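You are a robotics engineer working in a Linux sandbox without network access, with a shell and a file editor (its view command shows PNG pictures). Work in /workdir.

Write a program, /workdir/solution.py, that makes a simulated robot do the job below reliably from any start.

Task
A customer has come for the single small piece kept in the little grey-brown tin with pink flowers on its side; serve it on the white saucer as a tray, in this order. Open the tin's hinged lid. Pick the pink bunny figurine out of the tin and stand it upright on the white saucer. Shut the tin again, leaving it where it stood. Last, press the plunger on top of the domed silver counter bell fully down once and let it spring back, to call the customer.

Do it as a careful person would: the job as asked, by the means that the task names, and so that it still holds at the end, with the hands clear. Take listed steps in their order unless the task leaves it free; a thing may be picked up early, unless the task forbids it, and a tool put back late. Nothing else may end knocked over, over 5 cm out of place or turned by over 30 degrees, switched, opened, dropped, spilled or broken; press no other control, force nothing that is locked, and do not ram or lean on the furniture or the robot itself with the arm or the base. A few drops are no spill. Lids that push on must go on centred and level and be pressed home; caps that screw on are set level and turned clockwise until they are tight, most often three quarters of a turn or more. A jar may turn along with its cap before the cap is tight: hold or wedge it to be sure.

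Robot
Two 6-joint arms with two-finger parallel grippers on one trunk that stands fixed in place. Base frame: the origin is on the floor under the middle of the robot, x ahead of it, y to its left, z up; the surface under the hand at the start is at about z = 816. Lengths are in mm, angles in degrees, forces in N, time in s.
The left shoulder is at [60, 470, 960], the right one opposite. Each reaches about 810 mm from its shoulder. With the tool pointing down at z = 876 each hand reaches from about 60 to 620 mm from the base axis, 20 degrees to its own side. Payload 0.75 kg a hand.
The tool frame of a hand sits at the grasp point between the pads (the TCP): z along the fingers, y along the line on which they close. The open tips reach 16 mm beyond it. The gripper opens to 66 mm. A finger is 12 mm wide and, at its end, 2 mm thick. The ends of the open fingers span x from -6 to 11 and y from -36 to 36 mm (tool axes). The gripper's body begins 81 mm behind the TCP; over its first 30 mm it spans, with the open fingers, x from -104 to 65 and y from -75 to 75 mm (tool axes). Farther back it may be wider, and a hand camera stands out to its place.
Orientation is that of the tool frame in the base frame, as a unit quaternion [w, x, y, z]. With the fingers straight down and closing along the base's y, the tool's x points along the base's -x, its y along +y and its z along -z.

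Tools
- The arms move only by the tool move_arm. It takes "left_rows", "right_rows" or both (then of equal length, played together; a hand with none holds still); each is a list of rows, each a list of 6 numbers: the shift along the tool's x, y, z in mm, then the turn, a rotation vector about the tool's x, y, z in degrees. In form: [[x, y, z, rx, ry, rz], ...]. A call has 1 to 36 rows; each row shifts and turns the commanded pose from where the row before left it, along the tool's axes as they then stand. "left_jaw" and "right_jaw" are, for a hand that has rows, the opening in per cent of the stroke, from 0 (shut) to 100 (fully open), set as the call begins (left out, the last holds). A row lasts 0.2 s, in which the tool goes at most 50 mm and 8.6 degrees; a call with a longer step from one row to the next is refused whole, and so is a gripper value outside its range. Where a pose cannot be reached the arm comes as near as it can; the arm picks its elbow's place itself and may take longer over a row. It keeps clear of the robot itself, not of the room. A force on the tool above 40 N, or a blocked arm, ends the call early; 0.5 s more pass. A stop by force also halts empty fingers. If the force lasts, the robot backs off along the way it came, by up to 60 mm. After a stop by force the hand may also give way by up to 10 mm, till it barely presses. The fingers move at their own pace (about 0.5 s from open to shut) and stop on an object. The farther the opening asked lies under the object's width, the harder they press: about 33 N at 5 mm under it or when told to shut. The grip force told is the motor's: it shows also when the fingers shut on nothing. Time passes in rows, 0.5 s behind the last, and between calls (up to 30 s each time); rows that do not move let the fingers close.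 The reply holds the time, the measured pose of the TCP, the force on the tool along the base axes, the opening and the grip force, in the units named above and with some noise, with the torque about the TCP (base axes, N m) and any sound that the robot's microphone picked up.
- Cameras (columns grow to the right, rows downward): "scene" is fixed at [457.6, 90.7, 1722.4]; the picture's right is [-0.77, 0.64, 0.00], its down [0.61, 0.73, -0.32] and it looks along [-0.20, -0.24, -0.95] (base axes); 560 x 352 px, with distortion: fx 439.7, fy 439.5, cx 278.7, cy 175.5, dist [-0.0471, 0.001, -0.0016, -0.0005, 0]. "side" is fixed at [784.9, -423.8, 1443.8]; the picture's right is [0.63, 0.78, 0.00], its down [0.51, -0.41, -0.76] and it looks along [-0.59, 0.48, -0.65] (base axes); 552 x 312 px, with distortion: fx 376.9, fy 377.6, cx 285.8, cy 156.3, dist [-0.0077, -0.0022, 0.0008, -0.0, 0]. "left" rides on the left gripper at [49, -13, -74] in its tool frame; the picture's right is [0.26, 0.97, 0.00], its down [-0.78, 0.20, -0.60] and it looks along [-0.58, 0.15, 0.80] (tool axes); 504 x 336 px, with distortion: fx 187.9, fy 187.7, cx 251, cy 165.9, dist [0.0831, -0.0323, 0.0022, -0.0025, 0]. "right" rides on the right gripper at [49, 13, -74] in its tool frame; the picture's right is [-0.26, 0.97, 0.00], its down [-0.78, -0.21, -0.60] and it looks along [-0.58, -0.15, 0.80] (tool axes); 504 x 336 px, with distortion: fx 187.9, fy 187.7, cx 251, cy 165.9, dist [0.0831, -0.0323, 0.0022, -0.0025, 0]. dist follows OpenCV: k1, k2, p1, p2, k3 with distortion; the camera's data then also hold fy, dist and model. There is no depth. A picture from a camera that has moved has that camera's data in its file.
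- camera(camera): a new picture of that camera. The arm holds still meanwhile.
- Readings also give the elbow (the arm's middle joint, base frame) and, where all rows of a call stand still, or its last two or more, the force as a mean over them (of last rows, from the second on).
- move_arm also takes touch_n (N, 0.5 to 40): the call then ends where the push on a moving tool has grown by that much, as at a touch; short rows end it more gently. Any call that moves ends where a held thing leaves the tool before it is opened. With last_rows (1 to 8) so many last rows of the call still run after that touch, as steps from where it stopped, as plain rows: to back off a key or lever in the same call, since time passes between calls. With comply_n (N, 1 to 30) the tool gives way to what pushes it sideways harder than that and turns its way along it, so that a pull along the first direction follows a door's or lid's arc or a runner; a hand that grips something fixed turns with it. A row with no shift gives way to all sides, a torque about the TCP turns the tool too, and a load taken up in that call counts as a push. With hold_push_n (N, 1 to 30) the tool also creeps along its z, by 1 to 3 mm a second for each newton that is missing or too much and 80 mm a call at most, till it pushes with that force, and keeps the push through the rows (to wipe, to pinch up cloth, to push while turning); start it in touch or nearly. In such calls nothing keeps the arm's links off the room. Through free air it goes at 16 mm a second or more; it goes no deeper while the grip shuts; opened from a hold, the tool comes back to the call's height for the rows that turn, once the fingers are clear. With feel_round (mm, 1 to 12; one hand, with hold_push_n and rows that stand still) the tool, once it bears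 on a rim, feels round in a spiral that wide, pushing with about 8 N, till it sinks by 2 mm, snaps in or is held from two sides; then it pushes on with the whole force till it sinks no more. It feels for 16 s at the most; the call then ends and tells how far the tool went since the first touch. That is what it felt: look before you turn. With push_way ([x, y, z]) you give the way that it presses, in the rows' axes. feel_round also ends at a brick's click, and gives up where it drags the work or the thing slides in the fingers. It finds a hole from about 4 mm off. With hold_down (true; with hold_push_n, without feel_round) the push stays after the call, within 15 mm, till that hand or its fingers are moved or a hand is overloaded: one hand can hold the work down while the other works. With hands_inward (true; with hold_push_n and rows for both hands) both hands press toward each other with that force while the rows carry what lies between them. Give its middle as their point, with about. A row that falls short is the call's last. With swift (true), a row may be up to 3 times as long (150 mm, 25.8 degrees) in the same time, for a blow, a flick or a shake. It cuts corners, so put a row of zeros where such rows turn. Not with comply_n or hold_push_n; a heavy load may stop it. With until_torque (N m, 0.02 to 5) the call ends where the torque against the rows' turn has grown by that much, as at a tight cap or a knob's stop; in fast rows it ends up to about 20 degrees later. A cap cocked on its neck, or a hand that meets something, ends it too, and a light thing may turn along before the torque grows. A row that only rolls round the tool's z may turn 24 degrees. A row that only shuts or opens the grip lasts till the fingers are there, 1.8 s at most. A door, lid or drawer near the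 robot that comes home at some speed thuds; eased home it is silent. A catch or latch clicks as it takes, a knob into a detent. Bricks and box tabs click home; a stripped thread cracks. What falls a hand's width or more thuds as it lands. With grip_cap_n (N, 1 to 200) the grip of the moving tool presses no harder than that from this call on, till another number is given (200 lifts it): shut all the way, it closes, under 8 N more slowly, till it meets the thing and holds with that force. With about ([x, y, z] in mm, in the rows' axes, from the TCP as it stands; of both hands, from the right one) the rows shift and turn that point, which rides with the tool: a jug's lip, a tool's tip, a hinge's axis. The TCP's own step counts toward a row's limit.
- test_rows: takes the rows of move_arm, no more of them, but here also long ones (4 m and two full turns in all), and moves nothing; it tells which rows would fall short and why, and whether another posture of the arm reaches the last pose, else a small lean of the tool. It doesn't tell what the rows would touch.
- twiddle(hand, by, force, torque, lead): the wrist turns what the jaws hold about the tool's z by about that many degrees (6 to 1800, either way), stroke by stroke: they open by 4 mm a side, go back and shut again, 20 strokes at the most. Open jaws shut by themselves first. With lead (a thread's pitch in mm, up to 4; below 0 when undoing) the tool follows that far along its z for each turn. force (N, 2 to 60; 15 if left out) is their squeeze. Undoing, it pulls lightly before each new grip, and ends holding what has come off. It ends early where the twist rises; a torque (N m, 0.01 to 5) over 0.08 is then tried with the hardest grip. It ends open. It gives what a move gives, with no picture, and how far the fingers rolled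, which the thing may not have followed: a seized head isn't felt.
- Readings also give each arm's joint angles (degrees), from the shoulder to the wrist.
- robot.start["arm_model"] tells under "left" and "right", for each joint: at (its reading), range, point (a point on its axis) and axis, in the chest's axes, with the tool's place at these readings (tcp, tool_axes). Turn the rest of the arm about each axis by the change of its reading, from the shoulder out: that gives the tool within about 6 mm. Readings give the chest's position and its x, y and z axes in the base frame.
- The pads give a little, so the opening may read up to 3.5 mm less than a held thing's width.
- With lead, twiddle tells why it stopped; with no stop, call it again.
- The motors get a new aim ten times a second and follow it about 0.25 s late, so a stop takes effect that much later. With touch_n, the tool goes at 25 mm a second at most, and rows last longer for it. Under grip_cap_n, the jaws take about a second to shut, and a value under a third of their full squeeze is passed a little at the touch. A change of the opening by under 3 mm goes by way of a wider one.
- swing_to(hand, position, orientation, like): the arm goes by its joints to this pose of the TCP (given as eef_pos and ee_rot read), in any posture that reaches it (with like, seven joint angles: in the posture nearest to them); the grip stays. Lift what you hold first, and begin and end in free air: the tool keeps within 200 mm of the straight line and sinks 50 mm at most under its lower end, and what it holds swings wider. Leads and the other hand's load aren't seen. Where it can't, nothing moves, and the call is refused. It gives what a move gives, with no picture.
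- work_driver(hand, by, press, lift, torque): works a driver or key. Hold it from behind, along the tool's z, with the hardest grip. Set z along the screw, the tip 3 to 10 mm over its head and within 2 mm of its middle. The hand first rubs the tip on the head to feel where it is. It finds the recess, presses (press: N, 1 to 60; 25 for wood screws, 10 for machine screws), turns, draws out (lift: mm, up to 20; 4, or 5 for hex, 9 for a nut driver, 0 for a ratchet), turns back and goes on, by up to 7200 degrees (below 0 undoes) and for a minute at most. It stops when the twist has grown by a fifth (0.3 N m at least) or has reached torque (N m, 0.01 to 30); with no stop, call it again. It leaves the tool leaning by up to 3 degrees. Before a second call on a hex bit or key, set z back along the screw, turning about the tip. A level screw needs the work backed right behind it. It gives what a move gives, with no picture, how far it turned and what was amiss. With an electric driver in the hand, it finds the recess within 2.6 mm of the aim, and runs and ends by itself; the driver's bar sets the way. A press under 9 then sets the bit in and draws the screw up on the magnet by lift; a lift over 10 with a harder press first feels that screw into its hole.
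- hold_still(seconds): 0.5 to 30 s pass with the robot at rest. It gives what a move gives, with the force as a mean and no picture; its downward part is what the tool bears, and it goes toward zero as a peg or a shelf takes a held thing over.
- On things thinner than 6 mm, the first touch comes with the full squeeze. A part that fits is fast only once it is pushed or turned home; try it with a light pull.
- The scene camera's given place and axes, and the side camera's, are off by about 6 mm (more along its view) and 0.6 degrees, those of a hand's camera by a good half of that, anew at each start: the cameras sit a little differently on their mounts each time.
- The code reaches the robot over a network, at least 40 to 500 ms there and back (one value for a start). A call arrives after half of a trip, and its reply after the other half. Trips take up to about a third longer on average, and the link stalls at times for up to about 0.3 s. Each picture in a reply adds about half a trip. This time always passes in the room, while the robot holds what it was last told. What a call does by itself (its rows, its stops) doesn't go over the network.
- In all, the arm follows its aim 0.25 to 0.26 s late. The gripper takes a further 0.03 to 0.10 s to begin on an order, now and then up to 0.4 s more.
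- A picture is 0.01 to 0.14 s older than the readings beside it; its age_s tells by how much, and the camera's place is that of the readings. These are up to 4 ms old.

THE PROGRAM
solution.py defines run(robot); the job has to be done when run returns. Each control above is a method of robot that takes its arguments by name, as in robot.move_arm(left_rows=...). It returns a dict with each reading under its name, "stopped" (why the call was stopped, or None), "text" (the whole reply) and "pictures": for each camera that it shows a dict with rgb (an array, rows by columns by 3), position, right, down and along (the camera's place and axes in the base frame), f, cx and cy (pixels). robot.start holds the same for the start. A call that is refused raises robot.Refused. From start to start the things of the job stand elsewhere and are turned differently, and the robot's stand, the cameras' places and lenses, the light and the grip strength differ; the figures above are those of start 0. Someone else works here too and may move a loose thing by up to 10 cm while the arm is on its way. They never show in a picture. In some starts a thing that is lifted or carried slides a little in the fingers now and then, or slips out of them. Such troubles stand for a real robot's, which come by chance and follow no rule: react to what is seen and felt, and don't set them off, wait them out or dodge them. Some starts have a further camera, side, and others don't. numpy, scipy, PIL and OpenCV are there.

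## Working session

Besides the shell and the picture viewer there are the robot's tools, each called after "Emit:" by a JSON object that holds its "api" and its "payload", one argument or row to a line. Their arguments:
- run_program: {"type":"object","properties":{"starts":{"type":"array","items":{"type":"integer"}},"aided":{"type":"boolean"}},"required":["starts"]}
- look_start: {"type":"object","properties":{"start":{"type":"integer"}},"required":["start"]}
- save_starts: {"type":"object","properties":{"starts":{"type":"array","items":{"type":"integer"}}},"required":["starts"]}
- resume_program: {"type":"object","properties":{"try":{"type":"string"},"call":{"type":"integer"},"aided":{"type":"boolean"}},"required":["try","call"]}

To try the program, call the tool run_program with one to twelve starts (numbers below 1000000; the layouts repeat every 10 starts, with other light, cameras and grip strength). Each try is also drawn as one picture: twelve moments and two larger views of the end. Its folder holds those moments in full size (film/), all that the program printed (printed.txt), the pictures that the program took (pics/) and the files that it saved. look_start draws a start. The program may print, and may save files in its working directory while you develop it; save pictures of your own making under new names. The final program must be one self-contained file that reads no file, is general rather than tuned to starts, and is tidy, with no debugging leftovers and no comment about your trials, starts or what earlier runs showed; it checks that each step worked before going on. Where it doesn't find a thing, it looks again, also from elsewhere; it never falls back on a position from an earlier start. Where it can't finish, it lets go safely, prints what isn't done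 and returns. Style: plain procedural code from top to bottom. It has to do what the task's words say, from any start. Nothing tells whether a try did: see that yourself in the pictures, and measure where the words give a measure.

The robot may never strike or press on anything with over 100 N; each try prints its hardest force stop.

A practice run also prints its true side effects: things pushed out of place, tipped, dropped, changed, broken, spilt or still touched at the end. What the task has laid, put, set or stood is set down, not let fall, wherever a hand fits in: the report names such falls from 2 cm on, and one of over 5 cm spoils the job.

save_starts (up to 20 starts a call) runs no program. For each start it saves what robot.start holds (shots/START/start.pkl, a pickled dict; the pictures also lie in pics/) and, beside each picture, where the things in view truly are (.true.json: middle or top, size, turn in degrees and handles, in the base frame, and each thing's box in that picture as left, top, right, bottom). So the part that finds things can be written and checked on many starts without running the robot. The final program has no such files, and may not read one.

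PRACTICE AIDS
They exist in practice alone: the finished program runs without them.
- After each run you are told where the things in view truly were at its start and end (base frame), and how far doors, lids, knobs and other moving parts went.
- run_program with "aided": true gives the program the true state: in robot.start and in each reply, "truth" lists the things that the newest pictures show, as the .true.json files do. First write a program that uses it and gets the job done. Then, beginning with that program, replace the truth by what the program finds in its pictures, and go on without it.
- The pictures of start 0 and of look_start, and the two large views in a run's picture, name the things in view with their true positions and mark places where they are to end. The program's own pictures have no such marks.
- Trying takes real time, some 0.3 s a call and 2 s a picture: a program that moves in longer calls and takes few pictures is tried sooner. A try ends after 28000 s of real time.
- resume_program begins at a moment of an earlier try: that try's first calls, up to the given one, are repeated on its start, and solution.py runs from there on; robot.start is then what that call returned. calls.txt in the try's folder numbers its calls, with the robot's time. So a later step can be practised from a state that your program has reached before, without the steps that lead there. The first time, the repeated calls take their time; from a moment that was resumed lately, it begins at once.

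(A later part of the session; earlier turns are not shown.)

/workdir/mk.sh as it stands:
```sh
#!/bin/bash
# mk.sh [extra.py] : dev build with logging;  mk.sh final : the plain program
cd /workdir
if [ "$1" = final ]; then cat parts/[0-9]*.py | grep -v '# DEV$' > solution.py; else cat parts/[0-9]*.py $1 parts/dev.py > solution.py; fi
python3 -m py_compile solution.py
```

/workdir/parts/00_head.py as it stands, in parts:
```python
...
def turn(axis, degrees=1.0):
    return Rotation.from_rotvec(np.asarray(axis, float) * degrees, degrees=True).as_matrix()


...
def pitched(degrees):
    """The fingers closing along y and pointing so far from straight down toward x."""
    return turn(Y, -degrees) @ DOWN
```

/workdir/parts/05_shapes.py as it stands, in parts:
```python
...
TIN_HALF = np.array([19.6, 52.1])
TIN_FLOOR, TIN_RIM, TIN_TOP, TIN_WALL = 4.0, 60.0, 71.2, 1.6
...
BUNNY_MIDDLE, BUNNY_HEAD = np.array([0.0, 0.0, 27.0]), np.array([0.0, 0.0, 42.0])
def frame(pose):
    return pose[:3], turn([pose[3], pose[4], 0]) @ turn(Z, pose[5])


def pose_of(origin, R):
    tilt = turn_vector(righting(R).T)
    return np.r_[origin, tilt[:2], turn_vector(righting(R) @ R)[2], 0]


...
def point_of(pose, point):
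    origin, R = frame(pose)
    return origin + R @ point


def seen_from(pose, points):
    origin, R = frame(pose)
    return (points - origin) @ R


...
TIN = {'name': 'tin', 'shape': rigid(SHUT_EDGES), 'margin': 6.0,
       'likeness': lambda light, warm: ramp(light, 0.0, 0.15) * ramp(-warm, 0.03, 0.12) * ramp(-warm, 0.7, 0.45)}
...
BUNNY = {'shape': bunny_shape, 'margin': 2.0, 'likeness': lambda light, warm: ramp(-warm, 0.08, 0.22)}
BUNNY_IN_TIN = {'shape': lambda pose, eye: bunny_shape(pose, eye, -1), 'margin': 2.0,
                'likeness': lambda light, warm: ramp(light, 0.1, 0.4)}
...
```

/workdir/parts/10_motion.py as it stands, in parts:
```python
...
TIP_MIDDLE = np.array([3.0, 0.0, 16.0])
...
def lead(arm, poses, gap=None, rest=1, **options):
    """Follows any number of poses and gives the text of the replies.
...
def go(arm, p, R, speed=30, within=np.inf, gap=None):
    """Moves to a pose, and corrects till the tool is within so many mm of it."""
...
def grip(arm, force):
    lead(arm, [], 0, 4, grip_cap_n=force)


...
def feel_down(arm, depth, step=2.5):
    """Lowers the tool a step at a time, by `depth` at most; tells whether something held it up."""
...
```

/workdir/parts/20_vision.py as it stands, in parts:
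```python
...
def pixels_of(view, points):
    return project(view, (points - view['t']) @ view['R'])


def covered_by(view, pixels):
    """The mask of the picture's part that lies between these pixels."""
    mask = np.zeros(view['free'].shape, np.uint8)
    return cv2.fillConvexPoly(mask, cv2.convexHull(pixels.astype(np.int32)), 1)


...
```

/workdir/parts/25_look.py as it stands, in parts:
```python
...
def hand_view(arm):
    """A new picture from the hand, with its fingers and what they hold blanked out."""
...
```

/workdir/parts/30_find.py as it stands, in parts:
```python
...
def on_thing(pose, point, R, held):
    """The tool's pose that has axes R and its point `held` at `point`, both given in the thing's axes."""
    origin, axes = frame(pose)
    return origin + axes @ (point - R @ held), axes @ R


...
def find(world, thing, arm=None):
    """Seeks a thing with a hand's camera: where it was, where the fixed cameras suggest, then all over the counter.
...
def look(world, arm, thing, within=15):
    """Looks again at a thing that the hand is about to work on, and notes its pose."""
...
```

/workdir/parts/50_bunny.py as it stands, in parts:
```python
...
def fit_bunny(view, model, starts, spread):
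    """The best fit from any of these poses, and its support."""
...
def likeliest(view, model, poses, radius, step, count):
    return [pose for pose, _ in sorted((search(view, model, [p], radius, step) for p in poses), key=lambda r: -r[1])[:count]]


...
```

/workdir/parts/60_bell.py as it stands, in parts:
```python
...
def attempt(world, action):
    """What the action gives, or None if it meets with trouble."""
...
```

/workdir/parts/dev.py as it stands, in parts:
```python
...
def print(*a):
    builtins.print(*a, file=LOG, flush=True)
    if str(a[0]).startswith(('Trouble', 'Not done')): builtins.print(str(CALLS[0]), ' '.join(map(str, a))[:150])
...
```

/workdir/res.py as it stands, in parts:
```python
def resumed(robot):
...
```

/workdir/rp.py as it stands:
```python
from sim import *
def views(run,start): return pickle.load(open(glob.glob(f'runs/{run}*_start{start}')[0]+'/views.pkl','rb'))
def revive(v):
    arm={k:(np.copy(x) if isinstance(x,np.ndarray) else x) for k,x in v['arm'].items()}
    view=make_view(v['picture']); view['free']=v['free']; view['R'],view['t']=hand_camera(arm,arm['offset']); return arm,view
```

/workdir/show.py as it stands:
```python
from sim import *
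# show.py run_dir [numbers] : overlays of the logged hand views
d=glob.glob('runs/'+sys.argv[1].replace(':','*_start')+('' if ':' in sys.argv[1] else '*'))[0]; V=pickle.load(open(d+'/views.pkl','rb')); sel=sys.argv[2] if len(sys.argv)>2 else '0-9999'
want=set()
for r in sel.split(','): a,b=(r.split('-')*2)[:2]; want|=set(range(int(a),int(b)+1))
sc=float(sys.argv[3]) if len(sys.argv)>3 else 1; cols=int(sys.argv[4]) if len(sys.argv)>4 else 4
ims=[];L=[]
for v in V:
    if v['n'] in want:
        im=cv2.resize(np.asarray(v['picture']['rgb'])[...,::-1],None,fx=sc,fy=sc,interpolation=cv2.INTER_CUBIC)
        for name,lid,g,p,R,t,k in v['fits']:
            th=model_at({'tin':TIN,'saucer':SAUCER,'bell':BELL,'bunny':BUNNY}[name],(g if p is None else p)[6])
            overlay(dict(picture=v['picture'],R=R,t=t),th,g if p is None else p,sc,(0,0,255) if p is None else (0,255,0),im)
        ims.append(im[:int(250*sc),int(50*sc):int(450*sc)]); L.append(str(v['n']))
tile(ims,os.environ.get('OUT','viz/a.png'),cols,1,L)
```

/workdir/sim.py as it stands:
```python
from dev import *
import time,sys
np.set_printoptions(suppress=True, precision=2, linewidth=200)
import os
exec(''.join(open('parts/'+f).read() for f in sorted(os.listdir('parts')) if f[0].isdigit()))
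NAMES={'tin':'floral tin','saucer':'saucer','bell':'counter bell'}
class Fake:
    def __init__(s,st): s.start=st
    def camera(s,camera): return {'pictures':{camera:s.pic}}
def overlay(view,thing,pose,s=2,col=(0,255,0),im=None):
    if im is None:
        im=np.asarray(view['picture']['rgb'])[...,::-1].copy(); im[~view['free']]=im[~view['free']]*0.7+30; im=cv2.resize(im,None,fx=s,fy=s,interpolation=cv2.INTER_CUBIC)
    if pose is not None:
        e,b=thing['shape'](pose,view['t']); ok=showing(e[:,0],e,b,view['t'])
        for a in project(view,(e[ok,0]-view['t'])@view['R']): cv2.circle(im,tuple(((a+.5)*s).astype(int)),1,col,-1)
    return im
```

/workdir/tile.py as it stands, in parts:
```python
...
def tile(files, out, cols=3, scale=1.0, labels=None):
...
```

View /workdir/viz/a.png

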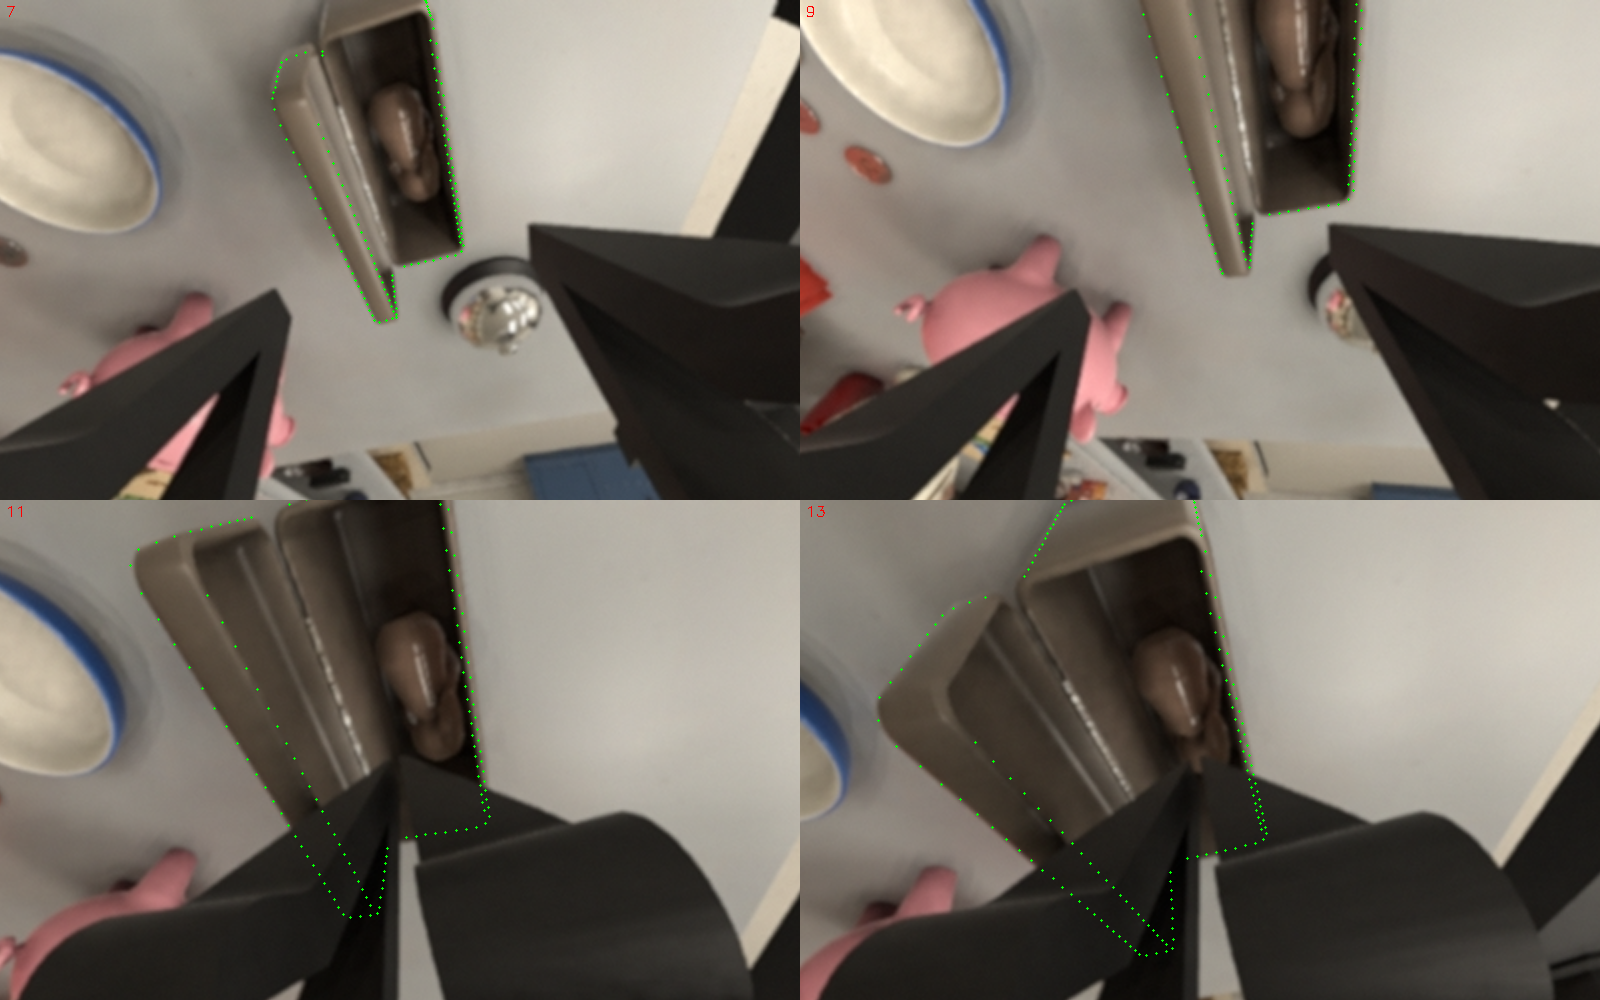

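```bash
cd /workdir && cat > tl1.py <<'EOF'
from rp import *
import sim
def lying_fit(view, tin):
    a, b = TIN_HALF - TIN_WALL - 1
    mouth = np.array([point_of(tin, [x, y, TIN_RIM]) for x in (-a, a) for y in (-b, b)])
    view = dict(view, free=view['free'] & (covered_by(view, pixels_of(view, mouth)) > 0))
    out=[]
    for way in (90,-90):
        poses=[]
        for roll in range(0,360,30):
            R=frame(tin)[1]@turn(X,way)@turn(Z,roll)
            for y in range(-21,22,7): poses.append(pose_of(point_of(tin,[0,y,TIN_FLOOR+12])-R@BUNNY_MIDDLE,R))
        for p in likeliest(view,BUNNY_IN_TIN,poses,4,2,4):
            out.append(fit_bunny(view,BUNNY_IN_TIN,[p],(4,4,2.5,8,8,25)))
    return sorted(out,key=lambda f:-f[1]),view
ims=[]
for v in views(sys.argv[1],int(sys.argv[2])):
    if v['n']<7 or not v['fits'] or v['fits'][0][3] is None: continue
    arm,view=revive(v); f=v['fits'][0]; view['R'],view['t']=f[4],f[5]; tin=f[3]
    t=time.time(); out,vw=lying_fit(view,tin)
    print(v['n'],'%.1fs'%(time.time()-t))
    for p,s in out[:6]:
        R=frame(tin)[1].T@frame(p)[1]
        print('   mid',seen_from(tin,point_of(p,BUNNY_MIDDLE)),'axis',R[:,2],'back',R[:,0],'%.2f'%s)
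    ims.append(overlay(view,BUNNY,out[0][0],3)[:600,450:1050])
tile(ims,'viz/a.png',4,1,None)
EOF
python3 tl1.py 020 102
```

```text
7 2.2s
   mid [-1.34 11.71 16.86] axis [-0.04  1.    0.03] back [0.77 0.01 0.63] 0.88
   mid [-1.41 12.04 16.45] axis [-0.04  1.    0.02] back [0.77 0.01 0.63] 0.87
   mid [-2.12 11.76 15.91] axis [-0.08  1.    0.02] back [ 0.84  0.08 -0.54] 0.87
   mid [-1.07  9.16 16.  ] axis [ 0.03 -1.   -0.03] back [ 0.9   0.04 -0.43] 0.86
   mid [-2.64  9.58 15.42] axis [ 0.01 -1.   -0.02] back [-0.85  0.   -0.52] 0.86
   mid [-1.11  9.68 15.52] axis [ 0.03 -1.   -0.03] back [ 0.9   0.04 -0.44] 0.86
9 2.1s
   mid [-2.32 13.12 15.42] axis [-0.04  1.   -0.02] back [ 0.8   0.02 -0.6 ] 0.94
   mid [-1.25 12.02 16.87] axis [-0.06  1.    0.07] back [ 0.78 -0.    0.62] 0.92
   mid [-2.83 10.03 15.13] axis [-0.05 -1.   -0.05] back [ 0.85 -0.07  0.52] 0.91
   mid [-1.3  13.22 15.72] axis [-0.04  1.    0.04] back [0.78 0.01 0.63] 0.89
   mid [-5.18 14.48 14.25] axis [ 0.02  1.   -0.03] back [-0.9   0.03  0.42] 0.85
   mid [-2.14 10.81 14.97] axis [-0.01 -1.   -0.01] back [ 0.93 -0.01 -0.36] 0.78
11 2.0s
   mid [-1.39 11.43 16.96] axis [ 0.03 -1.    0.04] back [0.85 0.05 0.53] 0.91
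   mid [-1.34 14.54 15.12] axis [-0.05  1.    0.  ] back [0.77 0.04 0.64] 0.86
   mid [-1.15 12.29 14.85] axis [ 0.03 -1.   -0.02] back [0.83 0.01 0.56] 0.86
   mid [-1.31 12.26 14.58] axis [ 0.02 -1.   -0.03] back [ 0.94  0.03 -0.33] 0.86
   mid [-1.97 14.5  14.83] axis [-0.08  1.   -0.02] back [ 0.89  0.06 -0.46] 0.84
   mid [-1.31 14.56 15.16] axis [-0.06  1.   -0.01] back [0.77 0.05 0.64] 0.84
13 2.0s
   mid [-0.27 15.32 12.36] axis [-0.03  1.   -0.06] back [0.76 0.06 0.64] 0.92
   mid [-0.25 14.65 13.59] axis [-0.03  1.   -0.04] back [0.76 0.05 0.65] 0.91
   mid [-2.56 15.3  13.19] axis [-0.05  1.   -0.08] back [-0.94 -0.02  0.35] 0.86
   mid [-0.13 11.97 14.67] axis [ 0.01 -1.   -0.04] back [ 0.96  0.02 -0.29] 0.84
   mid [-0.03 11.97 14.91] axis [ 0.01 -1.   -0.05] back [ 0.96  0.02 -0.29] 0.83
   mid [-0.08 10.8  16.55] axis [ 0.01 -1.    0.02] back [0.99 0.01 0.12] 0.80
```

View /workdir/viz/a.png

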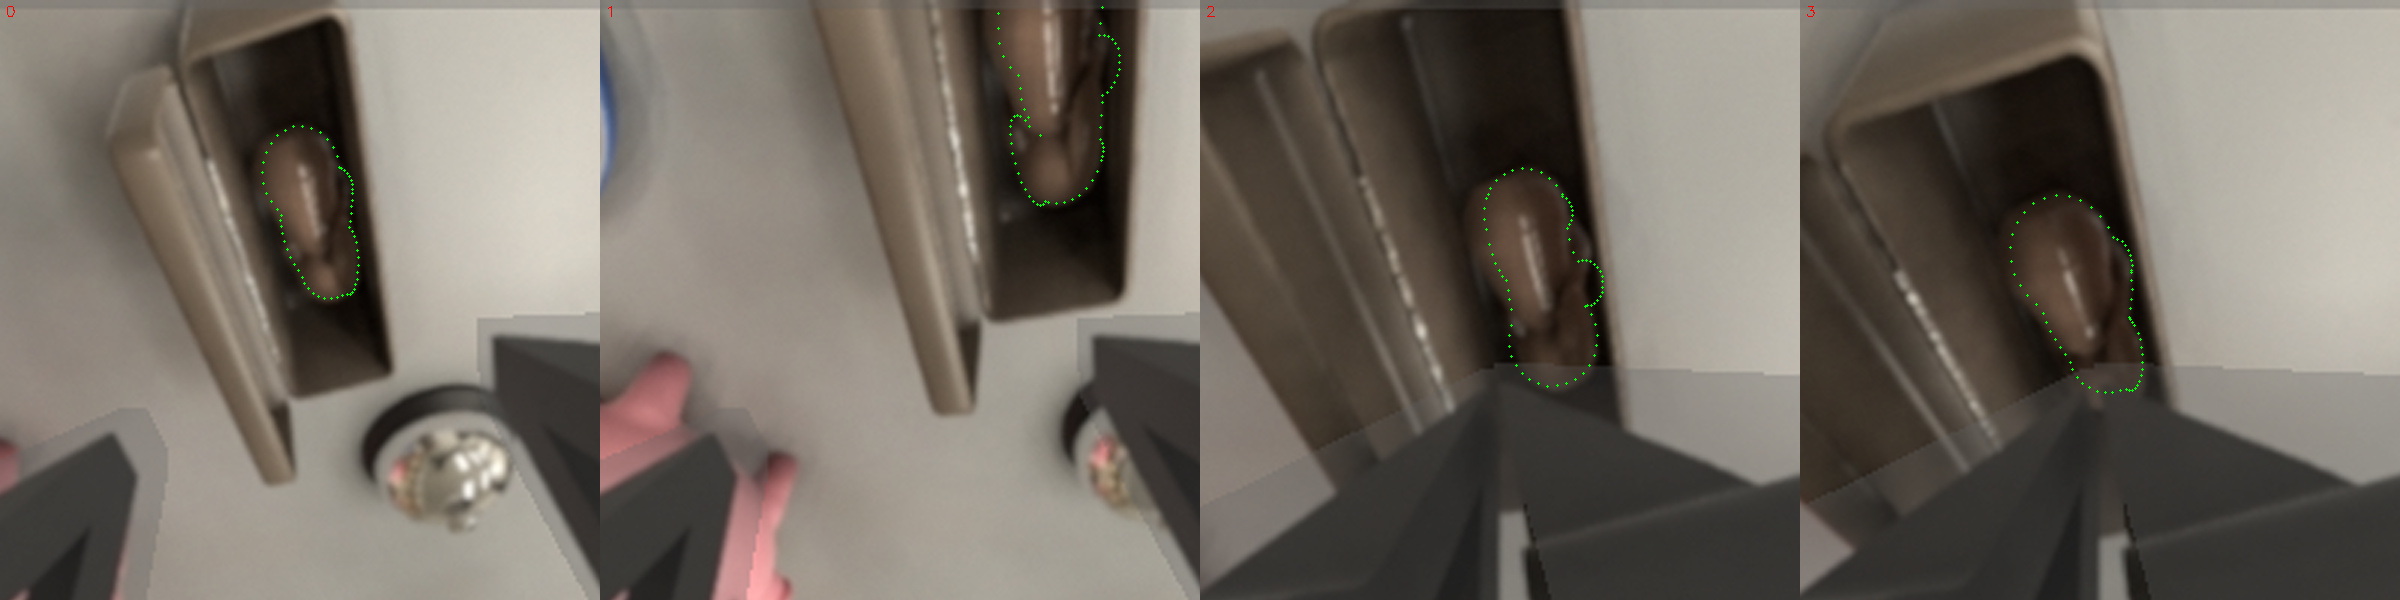

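```bash
cd /workdir && cat > ex2.py <<'EOF'

def run(robot):
    world = resumed(robot)
    arm = world['arms'][1]
    find(world, TIN, arm)
    def above(aside, height, pitch=8, x=3.5, roll=0):
        return on_thing(world['tin'], np.array([x, aside, height]), turn(X, -roll * arm['side']) @ pitched(pitch), TIP_MIDDLE)
    aside, gap = -0.5, 42
    go(arm, *above(aside, 88, 15, 6.5), gap=gap)
    look(world, arm, TIN)
    go(arm, *above(aside, 68, 12, 5), 6, within=2)
    look(world, arm, TIN)
    go(arm, *above(aside, 45), 5, within=2)
    attempt(world, lambda w: look(world, arm, TIN) is None)
    go(arm, *above(aside, 31), 4, within=1.5)
    hand_view(arm)
    print('felt', feel_down(arm, 16), seen_from(world['tin'], arm['p'] + arm['R'] @ TIP_MIDDLE))
    hand_view(arm)
    lead(arm, [(arm['p'] + 1.0 * Z, arm['R'])])
    grip(arm, 20)
    hand_view(arm)
    go(arm, *above(aside, 50), 4)
    hand_view(arm)
    go(arm, *above(aside, 95, 12), 6)
    hand_view(arm)
EOF
./mk.sh "res.py ex2.py"
```

```text
(no output)
```

Emit:
{"api": "resume_program", "payload": {
  "try": "017_start102",
  "call": 60,
  "aided": true
}}

```text
start 102: the program ran to its end; ended at 189 s after 28 calls; force stops 0; side effects: pink bunny tipped; pink bunny was dropped, not set down; pink bunny figurine was let fall 8 cm into its place; picture: runs/021_start102/film.png
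truly, at the start (base frame, mm): floral tin lid middle [420.0, -50.0, 884.0], turned to -0.0 degrees (shut 0.0, open 100.0); saucer middle [337.0, -232.0, 826.0], turned 149.0 degrees; bell plunger middle [380.0, 120.0, 873.0], slid to -0.0 (shut 0.0, open 6.0); counter bell middle [380.0, 120.0, 839.0], turned -90.0 degrees; floral tin middle [419.0, -50.0, 846.0], turned -90.0 degrees; piggy bank middle [618.0, 104.0, 874.0], turned -70.0 degrees; tag drawer middle [397.0, 42.0, 706.0], slid to 0.0 (shut 0.0, open 340.0); dip dish middle [580.0, -70.0, 831.0], turned -90.0 degrees; rubber price stamp middle [540.0, -190.0, 855.0], turned -90.0 degrees; pad of price tickets middle [555.0, -300.0, 821.0], turned -90.0 degrees; coin middle [685.0, -20.0, 817.0], turned -90.0 degrees; coin middle [672.0, -85.0, 817.0], turned 50.0 degrees; coin middle [700.0, -55.0, 817.0], turned -20.0 degrees
truly, at the end (base frame, mm): floral tin lid middle [451.0, -38.0, 895.0], turned to 94.5 degrees (shut 0.0, open 100.0); pink bunny figurine middle [418.0, -35.0, 832.0], turned -160.0 degrees; saucer middle [337.0, -232.0, 826.0], turned 149.0 degrees; bell plunger middle [380.0, 120.0, 873.0], slid to -0.0 (shut 0.0, open 6.0); floral tin middle [422.0, -39.0, 846.0], turned -89.0 degrees; counter bell middle [380.0, 120.0, 839.0], turned -90.0 degrees; dip dish middle [580.0, -70.0, 831.0], turned -90.0 degrees; rubber price stamp middle [540.0, -190.0, 855.0], turned -90.0 degrees; tag drawer middle [397.0, 42.0, 706.0], slid to 0.0 (shut 0.0, open 340.0); piggy bank middle [618.0, 104.0, 874.0], turned -70.0 degrees; coin middle [672.0, -85.0, 817.0], turned 50.0 degrees; coin middle [685.0, -20.0, 817.0], turned -90.0 degrees; coin middle [700.0, -55.0, 817.0], turned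 -20.0 degrees; pad of price tickets middle [555.0, -300.0, 821.0], turned -90.0 degrees; ball of wrapping paper middle [680.0, -184.0, 830.0]; ink pad middle [544.0, -445.0, 823.0], turned -90.0 degrees
truly, parts that move: floral tin lid turns from 0 (shut) to 100 (open) degrees: -0 at the start, -0 to 94.5 on the way, 94.5 at the end; bell plunger slides from 0 (shut) to 6 (open) mm: -0 at the start, -0 to -0 on the way, -0 at the end; tag drawer slides from 0 (shut) to 340 (open) mm: 0 at the start, 0 to 0 on the way, 0 at the end
```

```bash
cd /workdir && cat runs/021_start102/log.txt | grep -v miss | sed 's/saucer 337.*//' | cut -c1-200; python3 show.py 021:102 10-100 1.3 4
```

```text
1 PIC left lid 90.2 tin 422,-39,846/-89.0/0 bunny 419,-28,832/-166.0/83 
2 PIC right lid 90.2 tin 422,-39,846/-89.0/0 bunny 419,-28,832/-166.0/83 
3 PIC scene lid 90.2 tin 422,-39,846/-89.0/0 bunny 419,-28,832/-166.0/83 
4 r t152 3 [378.4 -58.5 979.3] F [10. 20.  2.] gap 65.8 0.2  
5 PIC right lid 90.2 tin 422,-39,846/-89.0/0 bunny 419,-28,832/-166.0/83 
   seen tin [410.1 -29.3 816.3   0.1   0.2   3.2  89.7] support 0.99 offset [ 1.2  1.2 -0.8 -1.8  1.   1. ]
6 r t158 8 [419.5 -35.3 935. ] F [-15. -20.  -4.] gap 41.7 0.1  
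7 PIC right lid 90.2 tin 422,-39,846/-89.0/0 bunny 419,-28,832/-166.0/83 
   seen tin [410.4 -32.  816.    0.   -0.1   3.2  89.7] support 1.00 offset [ 1.2  1.2 -0.8 -1.8  1.1  1. ]
8 r t161 9 [421.5 -33.5 908.4] F [ -9. -10.   0.] gap 41.7 0.0  
9 r t163 3 [418.7 -36.  905.3] F [15. 22. -1.] gap 41.7 0.0  
10 r t164 3 [419.8 -36.1 907.9] F [ 1.  2. -5.] gap 41.7 0.0  
11 PIC right lid 90.2 tin 422,-39,846/-89.0/0 bunny 419,-28,832/-166.0/83 
   seen tin [410.  -32.8 816.1   0.1  -0.1   3.3  89.7] support 0.99 offset [ 1.2  1.3 -0.8 -1.8  1.2  1. ]
12 r t167 9 [419.  -34.6 884.8] F [-15. -20.  -2.] gap 41.7 0.0  
13 PIC right lid 90.2 tin 422,-39,846/-89.0/0 bunny 419,-28,832/-166.0/83 
   seen tin [409.5 -32.7 816.    0.   -0.1   3.2  89.7] support 0.99 offset [ 1.2  1.3 -0.8 -1.8  1.3  1. ]
14 r t170 7 [420.5 -34.7 871.8] F [-6. -5.  2.] gap 41.7 0.0  
15 PIC right lid 90.2 tin 422,-39,846/-89.0/0 bunny 419,-28,832/-166.0/83 
16 r t172 3 [420.8 -34.8 870.9] F [-1. -1.  4.] gap 41.7 0.0  
17 r t173 3 [420.8 -34.6 869.2] F [1. 2. 6.] gap 41.7 0.0  
18 r t174 3 [421.4 -34.  866.8] F [7. 9. 6.] gap 42.0 0.6  
19 r t175 3 [420.3 -34.7 864.2] F [5. 8. 6.] gap 42.0 0.1  
20 r t177 3 [420.9 -35.4 863.6] F [ 7. 10.  9.] gap 41.9 0.2  
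felt True [ 4.7 -1.2 23. ]
21 PIC right lid 90.6 tin 422,-39,846/-89.0/0 bunny 419,-31,832/179.0/99 
22 r t178 2 [420.8 -35.8 863.9] F [-14. -19.   1.] gap 41.9 0.0  
23 r t181 4 [424.1 -36.1 866.7] F [ -8. -11.   5.] gap 0.2 0.9  
24 PIC right lid 94.4 tin 422,-39,846/-89.0/0 bunny 418,-34,832/-159.0/83 
25 r t184 11 [418.2 -36.9 881.1] F [ 0. -0. -7.] gap 0.2 0.0  
26 PIC right lid 94.5 tin 422,-39,846/-89.0/0 bunny 418,-35,832/-160.0/83 
27 r t188 16 [417.8 -36.3 934.2] F [ 3.  1. -7.] gap 0.2 0.0  
28 PIC right lid 94.5 tin 422,-39,846/-89.0/0 bunny 418,-35,832/-160.0/83 
```

View /workdir/viz/a.png

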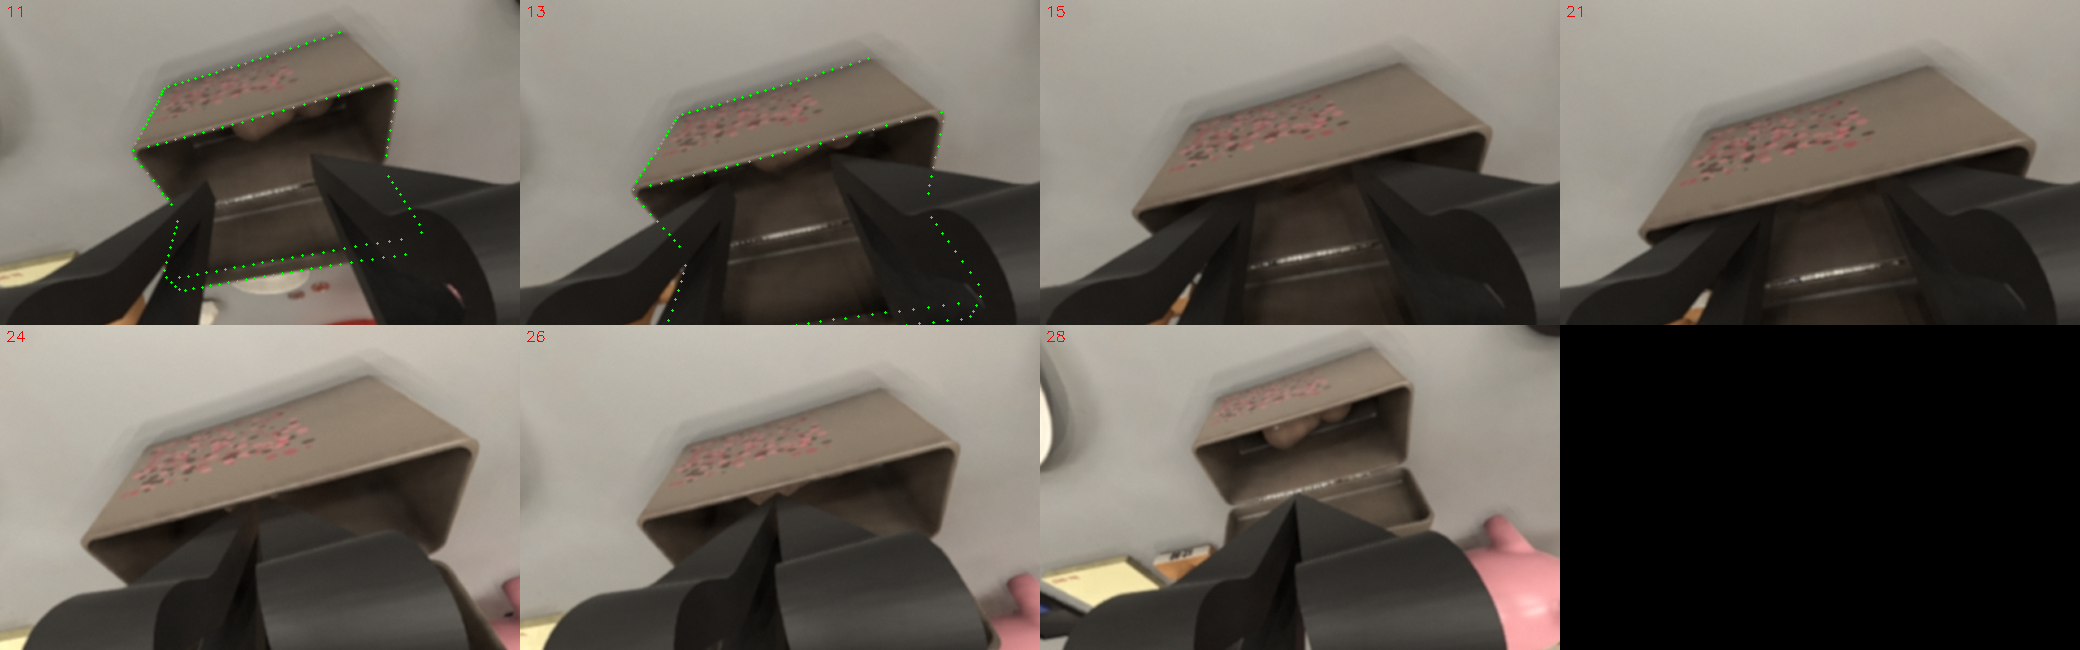

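```bash
cd /workdir && python3 - <<'EOF'
s=open('ex2.py').read()
s+='''
    print('=== head to foot')
    aside, gap = 2.5, 62
    go(arm, *above(aside, 68, 8, 2), 6, within=2, gap=gap)
    lead(arm, [], gap, 1, grip_cap_n=200)
    look(world, arm, TIN)
    go(arm, *above(aside, 45, 5, 0), 5, within=2)
    attempt(world, lambda w: look(world, arm, TIN) is None)
    go(arm, *above(aside, 30, 5, 0), 4, within=1.5)
    hand_view(arm)
    print('felt', feel_down(arm, 16), seen_from(world['tin'], arm['p'] + arm['R'] @ TIP_MIDDLE))
    hand_view(arm)
    grip(arm, 20)
    print('gripped', seen_from(world['tin'], arm['p'] + arm['R'] @ TIP_MIDDLE))
    hand_view(arm)
    go(arm, *above(aside, 50, 5, 0), 4)
    hand_view(arm)
    go(arm, *above(aside, 95, 12, 0), 6)
    hand_view(arm)
'''
open('ex3.py','w').write(s)
EOF
./mk.sh "res.py ex3.py"
```

```text
(no output)
```

Emit:
{"api": "resume_program", "payload": {
  "try": "017_start102",
  "call": 60,
  "aided": true
}}

```text
start 102: the program crashed; ended at 218 s after 49 calls; force stops 0; side effects: pink bunny tipped; pink bunny was dropped, not set down; pink bunny figurine was let fall 8 cm into its place; picture: runs/022_start102/film.png
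truly, at the start (base frame, mm): floral tin lid middle [420.0, -50.0, 884.0], turned to -0.0 degrees (shut 0.0, open 100.0); saucer middle [337.0, -232.0, 826.0], turned 149.0 degrees; bell plunger middle [380.0, 120.0, 873.0], slid to -0.0 (shut 0.0, open 6.0); counter bell middle [380.0, 120.0, 839.0], turned -90.0 degrees; floral tin middle [419.0, -50.0, 846.0], turned -90.0 degrees; piggy bank middle [618.0, 104.0, 874.0], turned -70.0 degrees; tag drawer middle [397.0, 42.0, 706.0], slid to 0.0 (shut 0.0, open 340.0); dip dish middle [580.0, -70.0, 831.0], turned -90.0 degrees; rubber price stamp middle [540.0, -190.0, 855.0], turned -90.0 degrees; pad of price tickets middle [555.0, -300.0, 821.0], turned -90.0 degrees; coin middle [685.0, -20.0, 817.0], turned -90.0 degrees; coin middle [672.0, -85.0, 817.0], turned 50.0 degrees; coin middle [700.0, -55.0, 817.0], turned -20.0 degrees
truly, at the end (base frame, mm): floral tin lid middle [446.0, -39.0, 894.0], turned to 100.0 degrees (shut 0.0, open 100.0); pink bunny figurine middle [414.0, -35.0, 832.0], turned -160.0 degrees; saucer middle [337.0, -232.0, 826.0], turned 149.0 degrees; bell plunger middle [380.0, 120.0, 873.0], slid to -0.0 (shut 0.0, open 6.0); floral tin middle [415.0, -41.0, 846.0], turned -86.0 degrees; dip dish middle [580.0, -70.0, 831.0], turned -90.0 degrees; counter bell middle [380.0, 120.0, 839.0], turned -90.0 degrees; tag drawer middle [397.0, 42.0, 706.0], slid to 0.0 (shut 0.0, open 340.0); rubber price stamp middle [540.0, -190.0, 855.0], turned -90.0 degrees; piggy bank middle [618.0, 104.0, 874.0], turned -70.0 degrees; coin middle [672.0, -85.0, 817.0], turned 50.0 degrees; coin middle [685.0, -20.0, 817.0], turned -90.0 degrees; coin middle [700.0, -55.0, 817.0], turned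 -20.0 degrees; pad of price tickets middle [555.0, -300.0, 821.0], turned -90.0 degrees; ball of wrapping paper middle [680.0, -184.0, 830.0]; ink pad middle [544.0, -445.0, 823.0], turned -90.0 degrees
truly, parts that move: floral tin lid turns from 0 (shut) to 100 (open) degrees: -0 at the start, -0 to 100 on the way, 100 at the end; bell plunger slides from 0 (shut) to 6 (open) mm: -0 at the start, -0 to -0 on the way, -0 at the end; tag drawer slides from 0 (shut) to 340 (open) mm: 0 at the start, 0 to 0 on the way, 0 at the end
Traceback (most recent call last):
  File "solution.py", line 1447, in run
    try: _run(Logged(robot))
         ~~~~^^^^^^^^^^^^^^^
  File "solution.py", line 1399, in run
    go(arm, *above(aside, 50, 5, 0), 4)
    ~~^^^^^^^^^^^^^^^^^^^^^^^^^^^^^^^^^
  File "solution.py", line 379, in go
    heard = lead(arm, line(arm, p, R, speed), gap)
  File "solution.py", line 352, in lead
    raise Trouble(f"the {arm['name']} arm was stopped: {reply['stopped'] or 'out of reach'}")
<run_path>.Trouble: the right arm was stopped: stopped in row 11 (right hand): the held thing left the tool; the commanded pose is now the measured one
```

```bash
cd /workdir && cat runs/022_start102/log.txt | grep -v miss | sed 's/saucer 337.*//' | cut -c1-200 | sed -n '/^28/,$p'; python3 show.py 022:102 29-100 1.3 4
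```

```text
28 PIC right lid 91.3 tin 421,-43,846/-89.0/0 bunny 419,-41,832/-174.0/99 
=== head to foot
29 r t192 10 [416.1 -32.7 905.7] F [-16. -21.  -3.] gap 61.9 0.1  
30 r t193 3 [417.  -31.8 909.1] F [ 9. 11. -3.] gap 61.9 0.1  
31 r t194 1 [417.  -31.8 911.1] F [12. 16. -2.] gap 61.9 0.0  
32 PIC right lid 91.3 tin 421,-43,846/-89.0/0 bunny 419,-41,832/-174.0/99 
   seen tin [408.8 -37.8 816.    0.1  -0.    3.8  89.9] support 1.00 offset [ 1.2  1.3 -0.8 -1.8  1.3  1. ]
33 r t197 10 [417.4 -36.8 886.9] F [3. 4. 6.] gap 61.9 0.1  
34 PIC right lid 91.3 tin 421,-43,846/-89.0/0 bunny 419,-41,832/-174.0/99 
   seen tin [408.3 -38.1 816.    0.1  -0.1   3.7  89.9] support 0.99 offset [ 1.2  1.3 -0.8 -1.8  1.4  1. ]
35 r t201 8 [416.9 -37.9 871.2] F [5. 4. 6.] gap 61.9 0.1  
36 PIC right lid 91.3 tin 421,-43,846/-89.0/0 bunny 419,-41,832/-174.0/99 
37 r t202 3 [415.7 -38.1 866.4] F [-13. -17.  -1.] gap 61.9 0.1  
38 r t203 3 [417.2 -36.5 862.8] F [5. 6. 5.] gap 61.9 0.0  
39 r t205 3 [416.7 -37.2 861. ] F [ -8. -11.   1.] gap 61.9 0.0  
40 r t206 3 [417.6 -37.  860.1] F [2. 3. 5.] gap 62.1 0.0  
41 r t207 3 [417.  -37.6 858.6] F [5. 6. 6.] gap 62.1 0.1  
42 r t208 3 [417.1 -37.3 857.4] F [7. 8. 8.] gap 61.4 0.0  
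43 r t210 3 [415.9 -37.4 857.2] F [-13. -16.   4.] gap 61.1 0.0  
44 r t211 3 [417.1 -37.4 856.9] F [-15. -19.   6.] gap 61.0 0.0  
45 r t212 3 [418.1 -36.  855.8] F [ 5.  5. 15.] gap 60.4 0.0  
felt True [ 1.8  3.2 14.8]
46 PIC right lid 96.3 tin 419,-42,846/-89.0/0 bunny 417,-39,832/-173.0/99 
47 r t214 4 [418.3 -36.7 853.3] F [ 7.  7. 11.] gap 52.7 17.5  
gripped [ 1.9  2.4 12.3]
48 PIC right lid 99.1 tin 418,-42,846/-89.0/0 bunny 416,-42,832/-174.0/99 
49 r t218 16 [416.1 -38.3 869.8] F [ 8. 12.  3.] gap 13.6 0.0 stopped in row 11 (right hand): the held thing left the tool; the commanded pose is now the measured one 
```

View /workdir/viz/a.png

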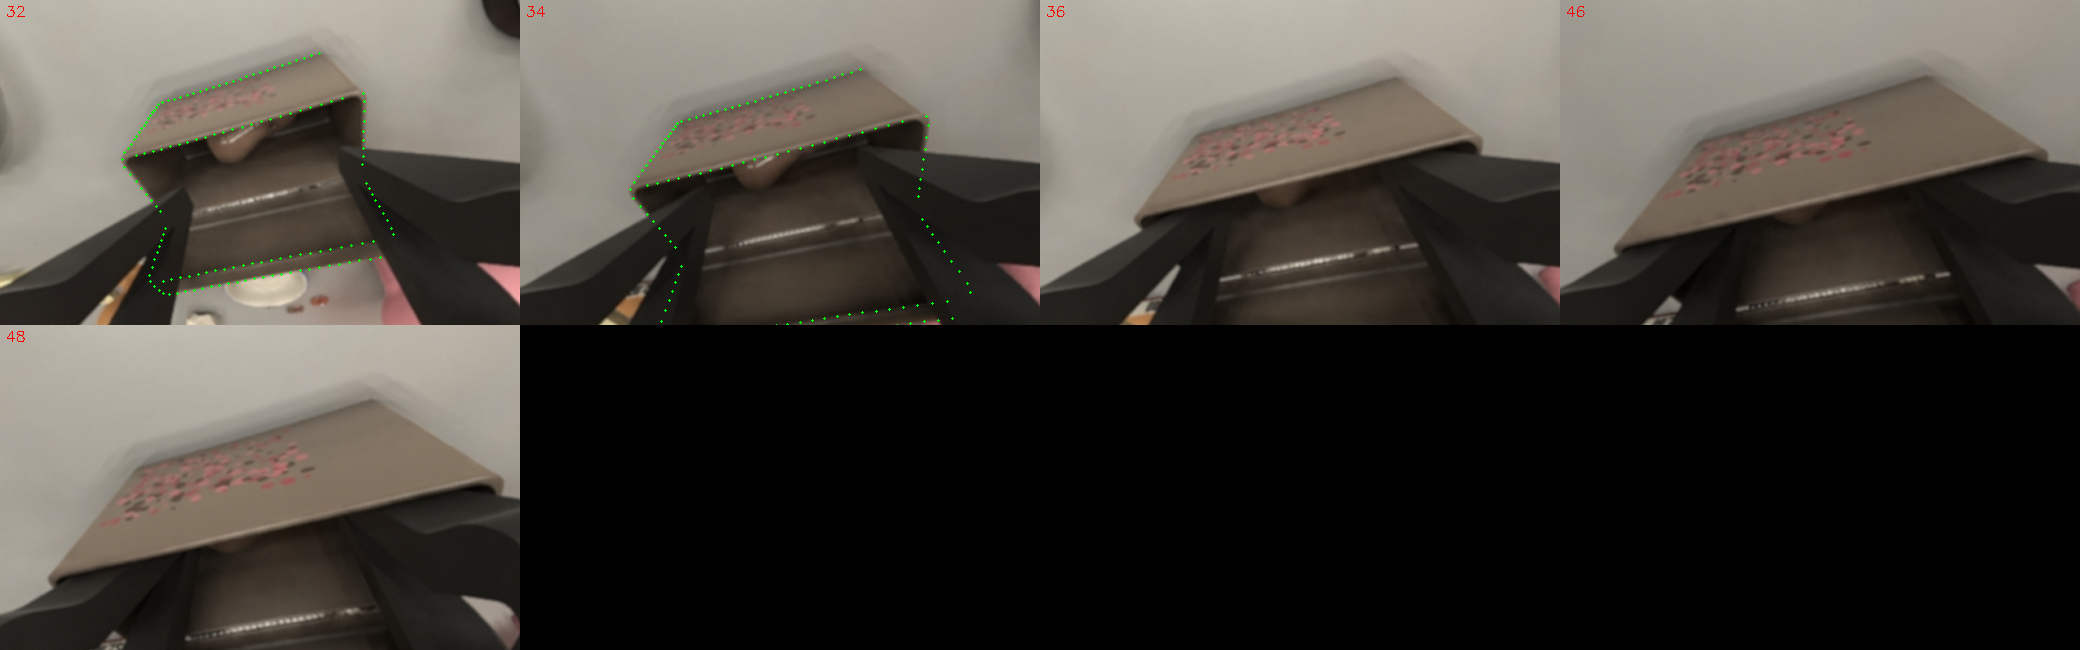

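```bash
cd /workdir && cat > ex4.py <<'EOF'

def run(robot):
    world = resumed(robot)
    arm = world['arms'][1]
    find(world, TIN, arm)
    def above(aside, height, pitch=7, x=1.5, roll=0):
        return on_thing(world['tin'], np.array([x, aside, height]), turn(X, -roll * arm['side']) @ pitched(pitch), TIP_MIDDLE)
    def tip(): return seen_from(world['tin'], arm['p'] + arm['R'] @ TIP_MIDDLE)
    d = 11.5
    go(arm, *above(30, 88, 15, 4), gap=3)
    look(world, arm, TIN)
    go(arm, *above(30, 55), 6, within=2)
    attempt(world, lambda w: look(world, arm, TIN) is None)
    go(arm, *above(30, 34), 5, within=2)
    print('felt', feel_down(arm, 14), tip())
    hand_view(arm)
    go(arm, *above(30 - d, tip()[2]), 2)
    print(tip())
    hand_view(arm)
    print('=== head to foot')
    aside, gap = 0, 62
    go(arm, *above(aside, 68), 6, within=2, gap=gap)
    look(world, arm, TIN)
    go(arm, *above(aside, 45), 5, within=2)
    attempt(world, lambda w: look(world, arm, TIN) is None)
    go(arm, *above(aside, 19), 4, within=1.5)
    print(tip())
    hand_view(arm)
    grip(arm, 20)
    print('gripped', tip())
    hand_view(arm)
    go(arm, *above(aside, 50), 4)
    hand_view(arm)
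    go(arm, *above(aside, 95, 12, 0), 6)
    hand_view(arm)
EOF
./mk.sh "res.py ex4.py"
```

```text
(no output)
```

Emit:
{"api": "resume_program", "payload": {
  "try": "017_start102",
  "call": 60,
  "aided": true
}}

```text
start 102: the program ran to its end; ended at 211 s after 39 calls; force stops 0; side effects: pink bunny tipped; pink bunny was dropped, not set down; pink bunny figurine was let fall 8 cm into its place; picture: runs/023_start102/film.png
truly, at the start (base frame, mm): floral tin lid middle [420.0, -50.0, 884.0], turned to -0.0 degrees (shut 0.0, open 100.0); saucer middle [337.0, -232.0, 826.0], turned 149.0 degrees; bell plunger middle [380.0, 120.0, 873.0], slid to -0.0 (shut 0.0, open 6.0); counter bell middle [380.0, 120.0, 839.0], turned -90.0 degrees; floral tin middle [419.0, -50.0, 846.0], turned -90.0 degrees; piggy bank middle [618.0, 104.0, 874.0], turned -70.0 degrees; tag drawer middle [397.0, 42.0, 706.0], slid to 0.0 (shut 0.0, open 340.0); dip dish middle [580.0, -70.0, 831.0], turned -90.0 degrees; rubber price stamp middle [540.0, -190.0, 855.0], turned -90.0 degrees; pad of price tickets middle [555.0, -300.0, 821.0], turned -90.0 degrees; coin middle [685.0, -20.0, 817.0], turned -90.0 degrees; coin middle [672.0, -85.0, 817.0], turned 50.0 degrees; coin middle [700.0, -55.0, 817.0], turned -20.0 degrees
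truly, at the end (base frame, mm): floral tin lid middle [448.0, -17.0, 894.0], turned to 99.8 degrees (shut 0.0, open 100.0); pink bunny figurine middle [416.0, -30.0, 832.0], turned -172.0 degrees; saucer middle [337.0, -232.0, 826.0], turned 149.0 degrees; bell plunger middle [380.0, 120.0, 873.0], slid to -0.0 (shut 0.0, open 6.0); floral tin middle [418.0, -18.0, 846.0], turned -88.0 degrees; counter bell middle [380.0, 120.0, 839.0], turned -90.0 degrees; dip dish middle [580.0, -70.0, 831.0], turned -90.0 degrees; rubber price stamp middle [540.0, -190.0, 855.0], turned -90.0 degrees; tag drawer middle [397.0, 42.0, 706.0], slid to 0.0 (shut 0.0, open 340.0); piggy bank middle [618.0, 104.0, 874.0], turned -70.0 degrees; coin middle [672.0, -85.0, 817.0], turned 50.0 degrees; coin middle [685.0, -20.0, 817.0], turned -90.0 degrees; coin middle [700.0, -55.0, 817.0], turned -20.0 degrees; pad of price tickets middle [555.0, -300.0, 821.0], turned -90.0 degrees; ball of wrapping paper middle [680.0, -184.0, 830.0]; ink pad middle [544.0, -445.0, 823.0], turned -90.0 degrees
truly, parts that move: floral tin lid turns from 0 (shut) to 100 (open) degrees: -0 at the start, -0 to 99.8 on the way, 99.8 at the end; bell plunger slides from 0 (shut) to 6 (open) mm: -0 at the start, -0 to -0 on the way, -0 at the end; tag drawer slides from 0 (shut) to 340 (open) mm: 0 at the start, 0 to 0 on the way, 0 at the end
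```

```bash
cd /workdir && cat runs/023_start102/log.txt | grep -v 'miss\|seen' | sed 's/saucer 337.*//' | cut -c1-200 | sed -n '/^5 /,$p'; python3 show.py 023:102 12-100 1.1 4
```

```text
5 PIC right lid 90.2 tin 422,-39,846/-89.0/0 bunny 419,-28,832/-166.0/83 
6 r t158 9 [416.4  -4.  935.3] F [-17. -24.  -5.] gap 2.3 0.1  
7 PIC right lid 90.2 tin 422,-39,846/-89.0/0 bunny 419,-28,832/-166.0/83 
8 r t163 14 [418.8  -4.4 893.9] F [-19. -24.  -4.] gap 2.3 0.0  
9 PIC right lid 90.2 tin 422,-39,846/-89.0/0 bunny 419,-28,832/-166.0/83 
10 r t166 8 [418.6  -5.2 872.8] F [4. 6. 5.] gap 2.3 0.1  
11 r t168 3 [418.8  -5.4 871.3] F [3. 6. 7.] gap 2.3 0.1  
12 r t169 3 [418.8  -5.3 869.1] F [3. 6. 6.] gap 2.3 0.1  
13 r t170 3 [418.5  -5.1 868.6] F [1. 3. 7.] gap 2.3 0.1  
14 r t171 3 [418.1  -5.6 865. ] F [-4. -5.  4.] gap 2.5 0.1  
15 r t173 3 [419.   -5.3 863.4] F [ 7. 10.  9.] gap 2.5 0.3  
16 r t174 3 [419.2  -5.4 863.3] F [-4. -5.  6.] gap 2.1 0.1  
17 r t175 3 [419.2  -4.9 863.1] F [-6. -8.  7.] gap 2.1 0.0  
18 r t176 3 [419.4  -4.6 862.5] F [12. 18. 15.] gap 2.4 0.0  
felt True [ 2.3 30.6 23.2]
19 PIC right lid 90.9 tin 422,-39,846/-89.0/0 bunny 420,-30,832/174.0/101 
20 r t180 11 [417.1 -16.1 861.8] F [-1.  0. -2.] gap 2.4 0.1  
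[-0.6 19.2 22.6]
21 PIC right lid 91.4 tin 419,-48,846/-89.0/0 bunny 419,-41,833/175.0/103 
=== head to foot
22 r t184 15 [420.8 -37.7 898.1] F [15. 17. -3.] gap 62.2 0.0  
23 r t185 4 [418.2 -35.  905.5] F [11. 12. -3.] gap 62.2 0.1  
24 PIC right lid 98.7 tin 420,-31,846/-89.0/0 bunny 420,-53,832/179.0/98 
25 r t188 8 [417.1 -25.6 887.7] F [5. 6. 6.] gap 62.2 0.0  
26 r t189 3 [415.6 -27.2 885.6] F [4. 5. 4.] gap 62.2 0.0  
27 PIC right lid 98.7 tin 420,-31,846/-89.0/0 bunny 420,-53,832/179.0/98 
28 r t193 12 [417.8 -24.2 866.7] F [10. 13. 16.] gap 62.8 2.1  
29 r t195 4 [417.8 -25.1 866.5] F [10. 13. 16.] gap 62.4 0.7  
30 r t196 4 [417.8 -26.1 864.1] F [-13. -16.  10.] gap 62.2 0.0  
31 r t198 3 [417.9 -26.  863.9] F [-5. -7. 14.] gap 62.2 0.0  
32 r t199 3 [417.8 -26.  863.7] F [-12. -16.  13.] gap 62.2 0.7  
[ 3.   0.3 22.8]
33 PIC right lid 99.3 tin 420,-30,846/-88.0/0 bunny 419,-49,832/-160.0/81 
34 r t203 4 [418.  -25.2 866.5] F [-10. -15.  17.] gap 0.1 2.5  
gripped [ 3.2  1.1 25.5]
35 PIC right lid 99.6 tin 420,-16,846/-88.0/0 bunny 419,-28,832/-170.0/98 
36 r t206 11 [413.9 -28.8 871.5] F [-5. -6. -7.] gap 0.1 0.0  
37 PIC right lid 99.8 tin 418,-18,846/-88.0/0 bunny 416,-30,832/-172.0/98 
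38 r t211 19 [411.7 -28.6 930.5] F [-2. -3. -7.] gap 0.1 0.0  
39 PIC right lid 99.8 tin 418,-18,846/-88.0/0 bunny 416,-30,832/-172.0/98 
```

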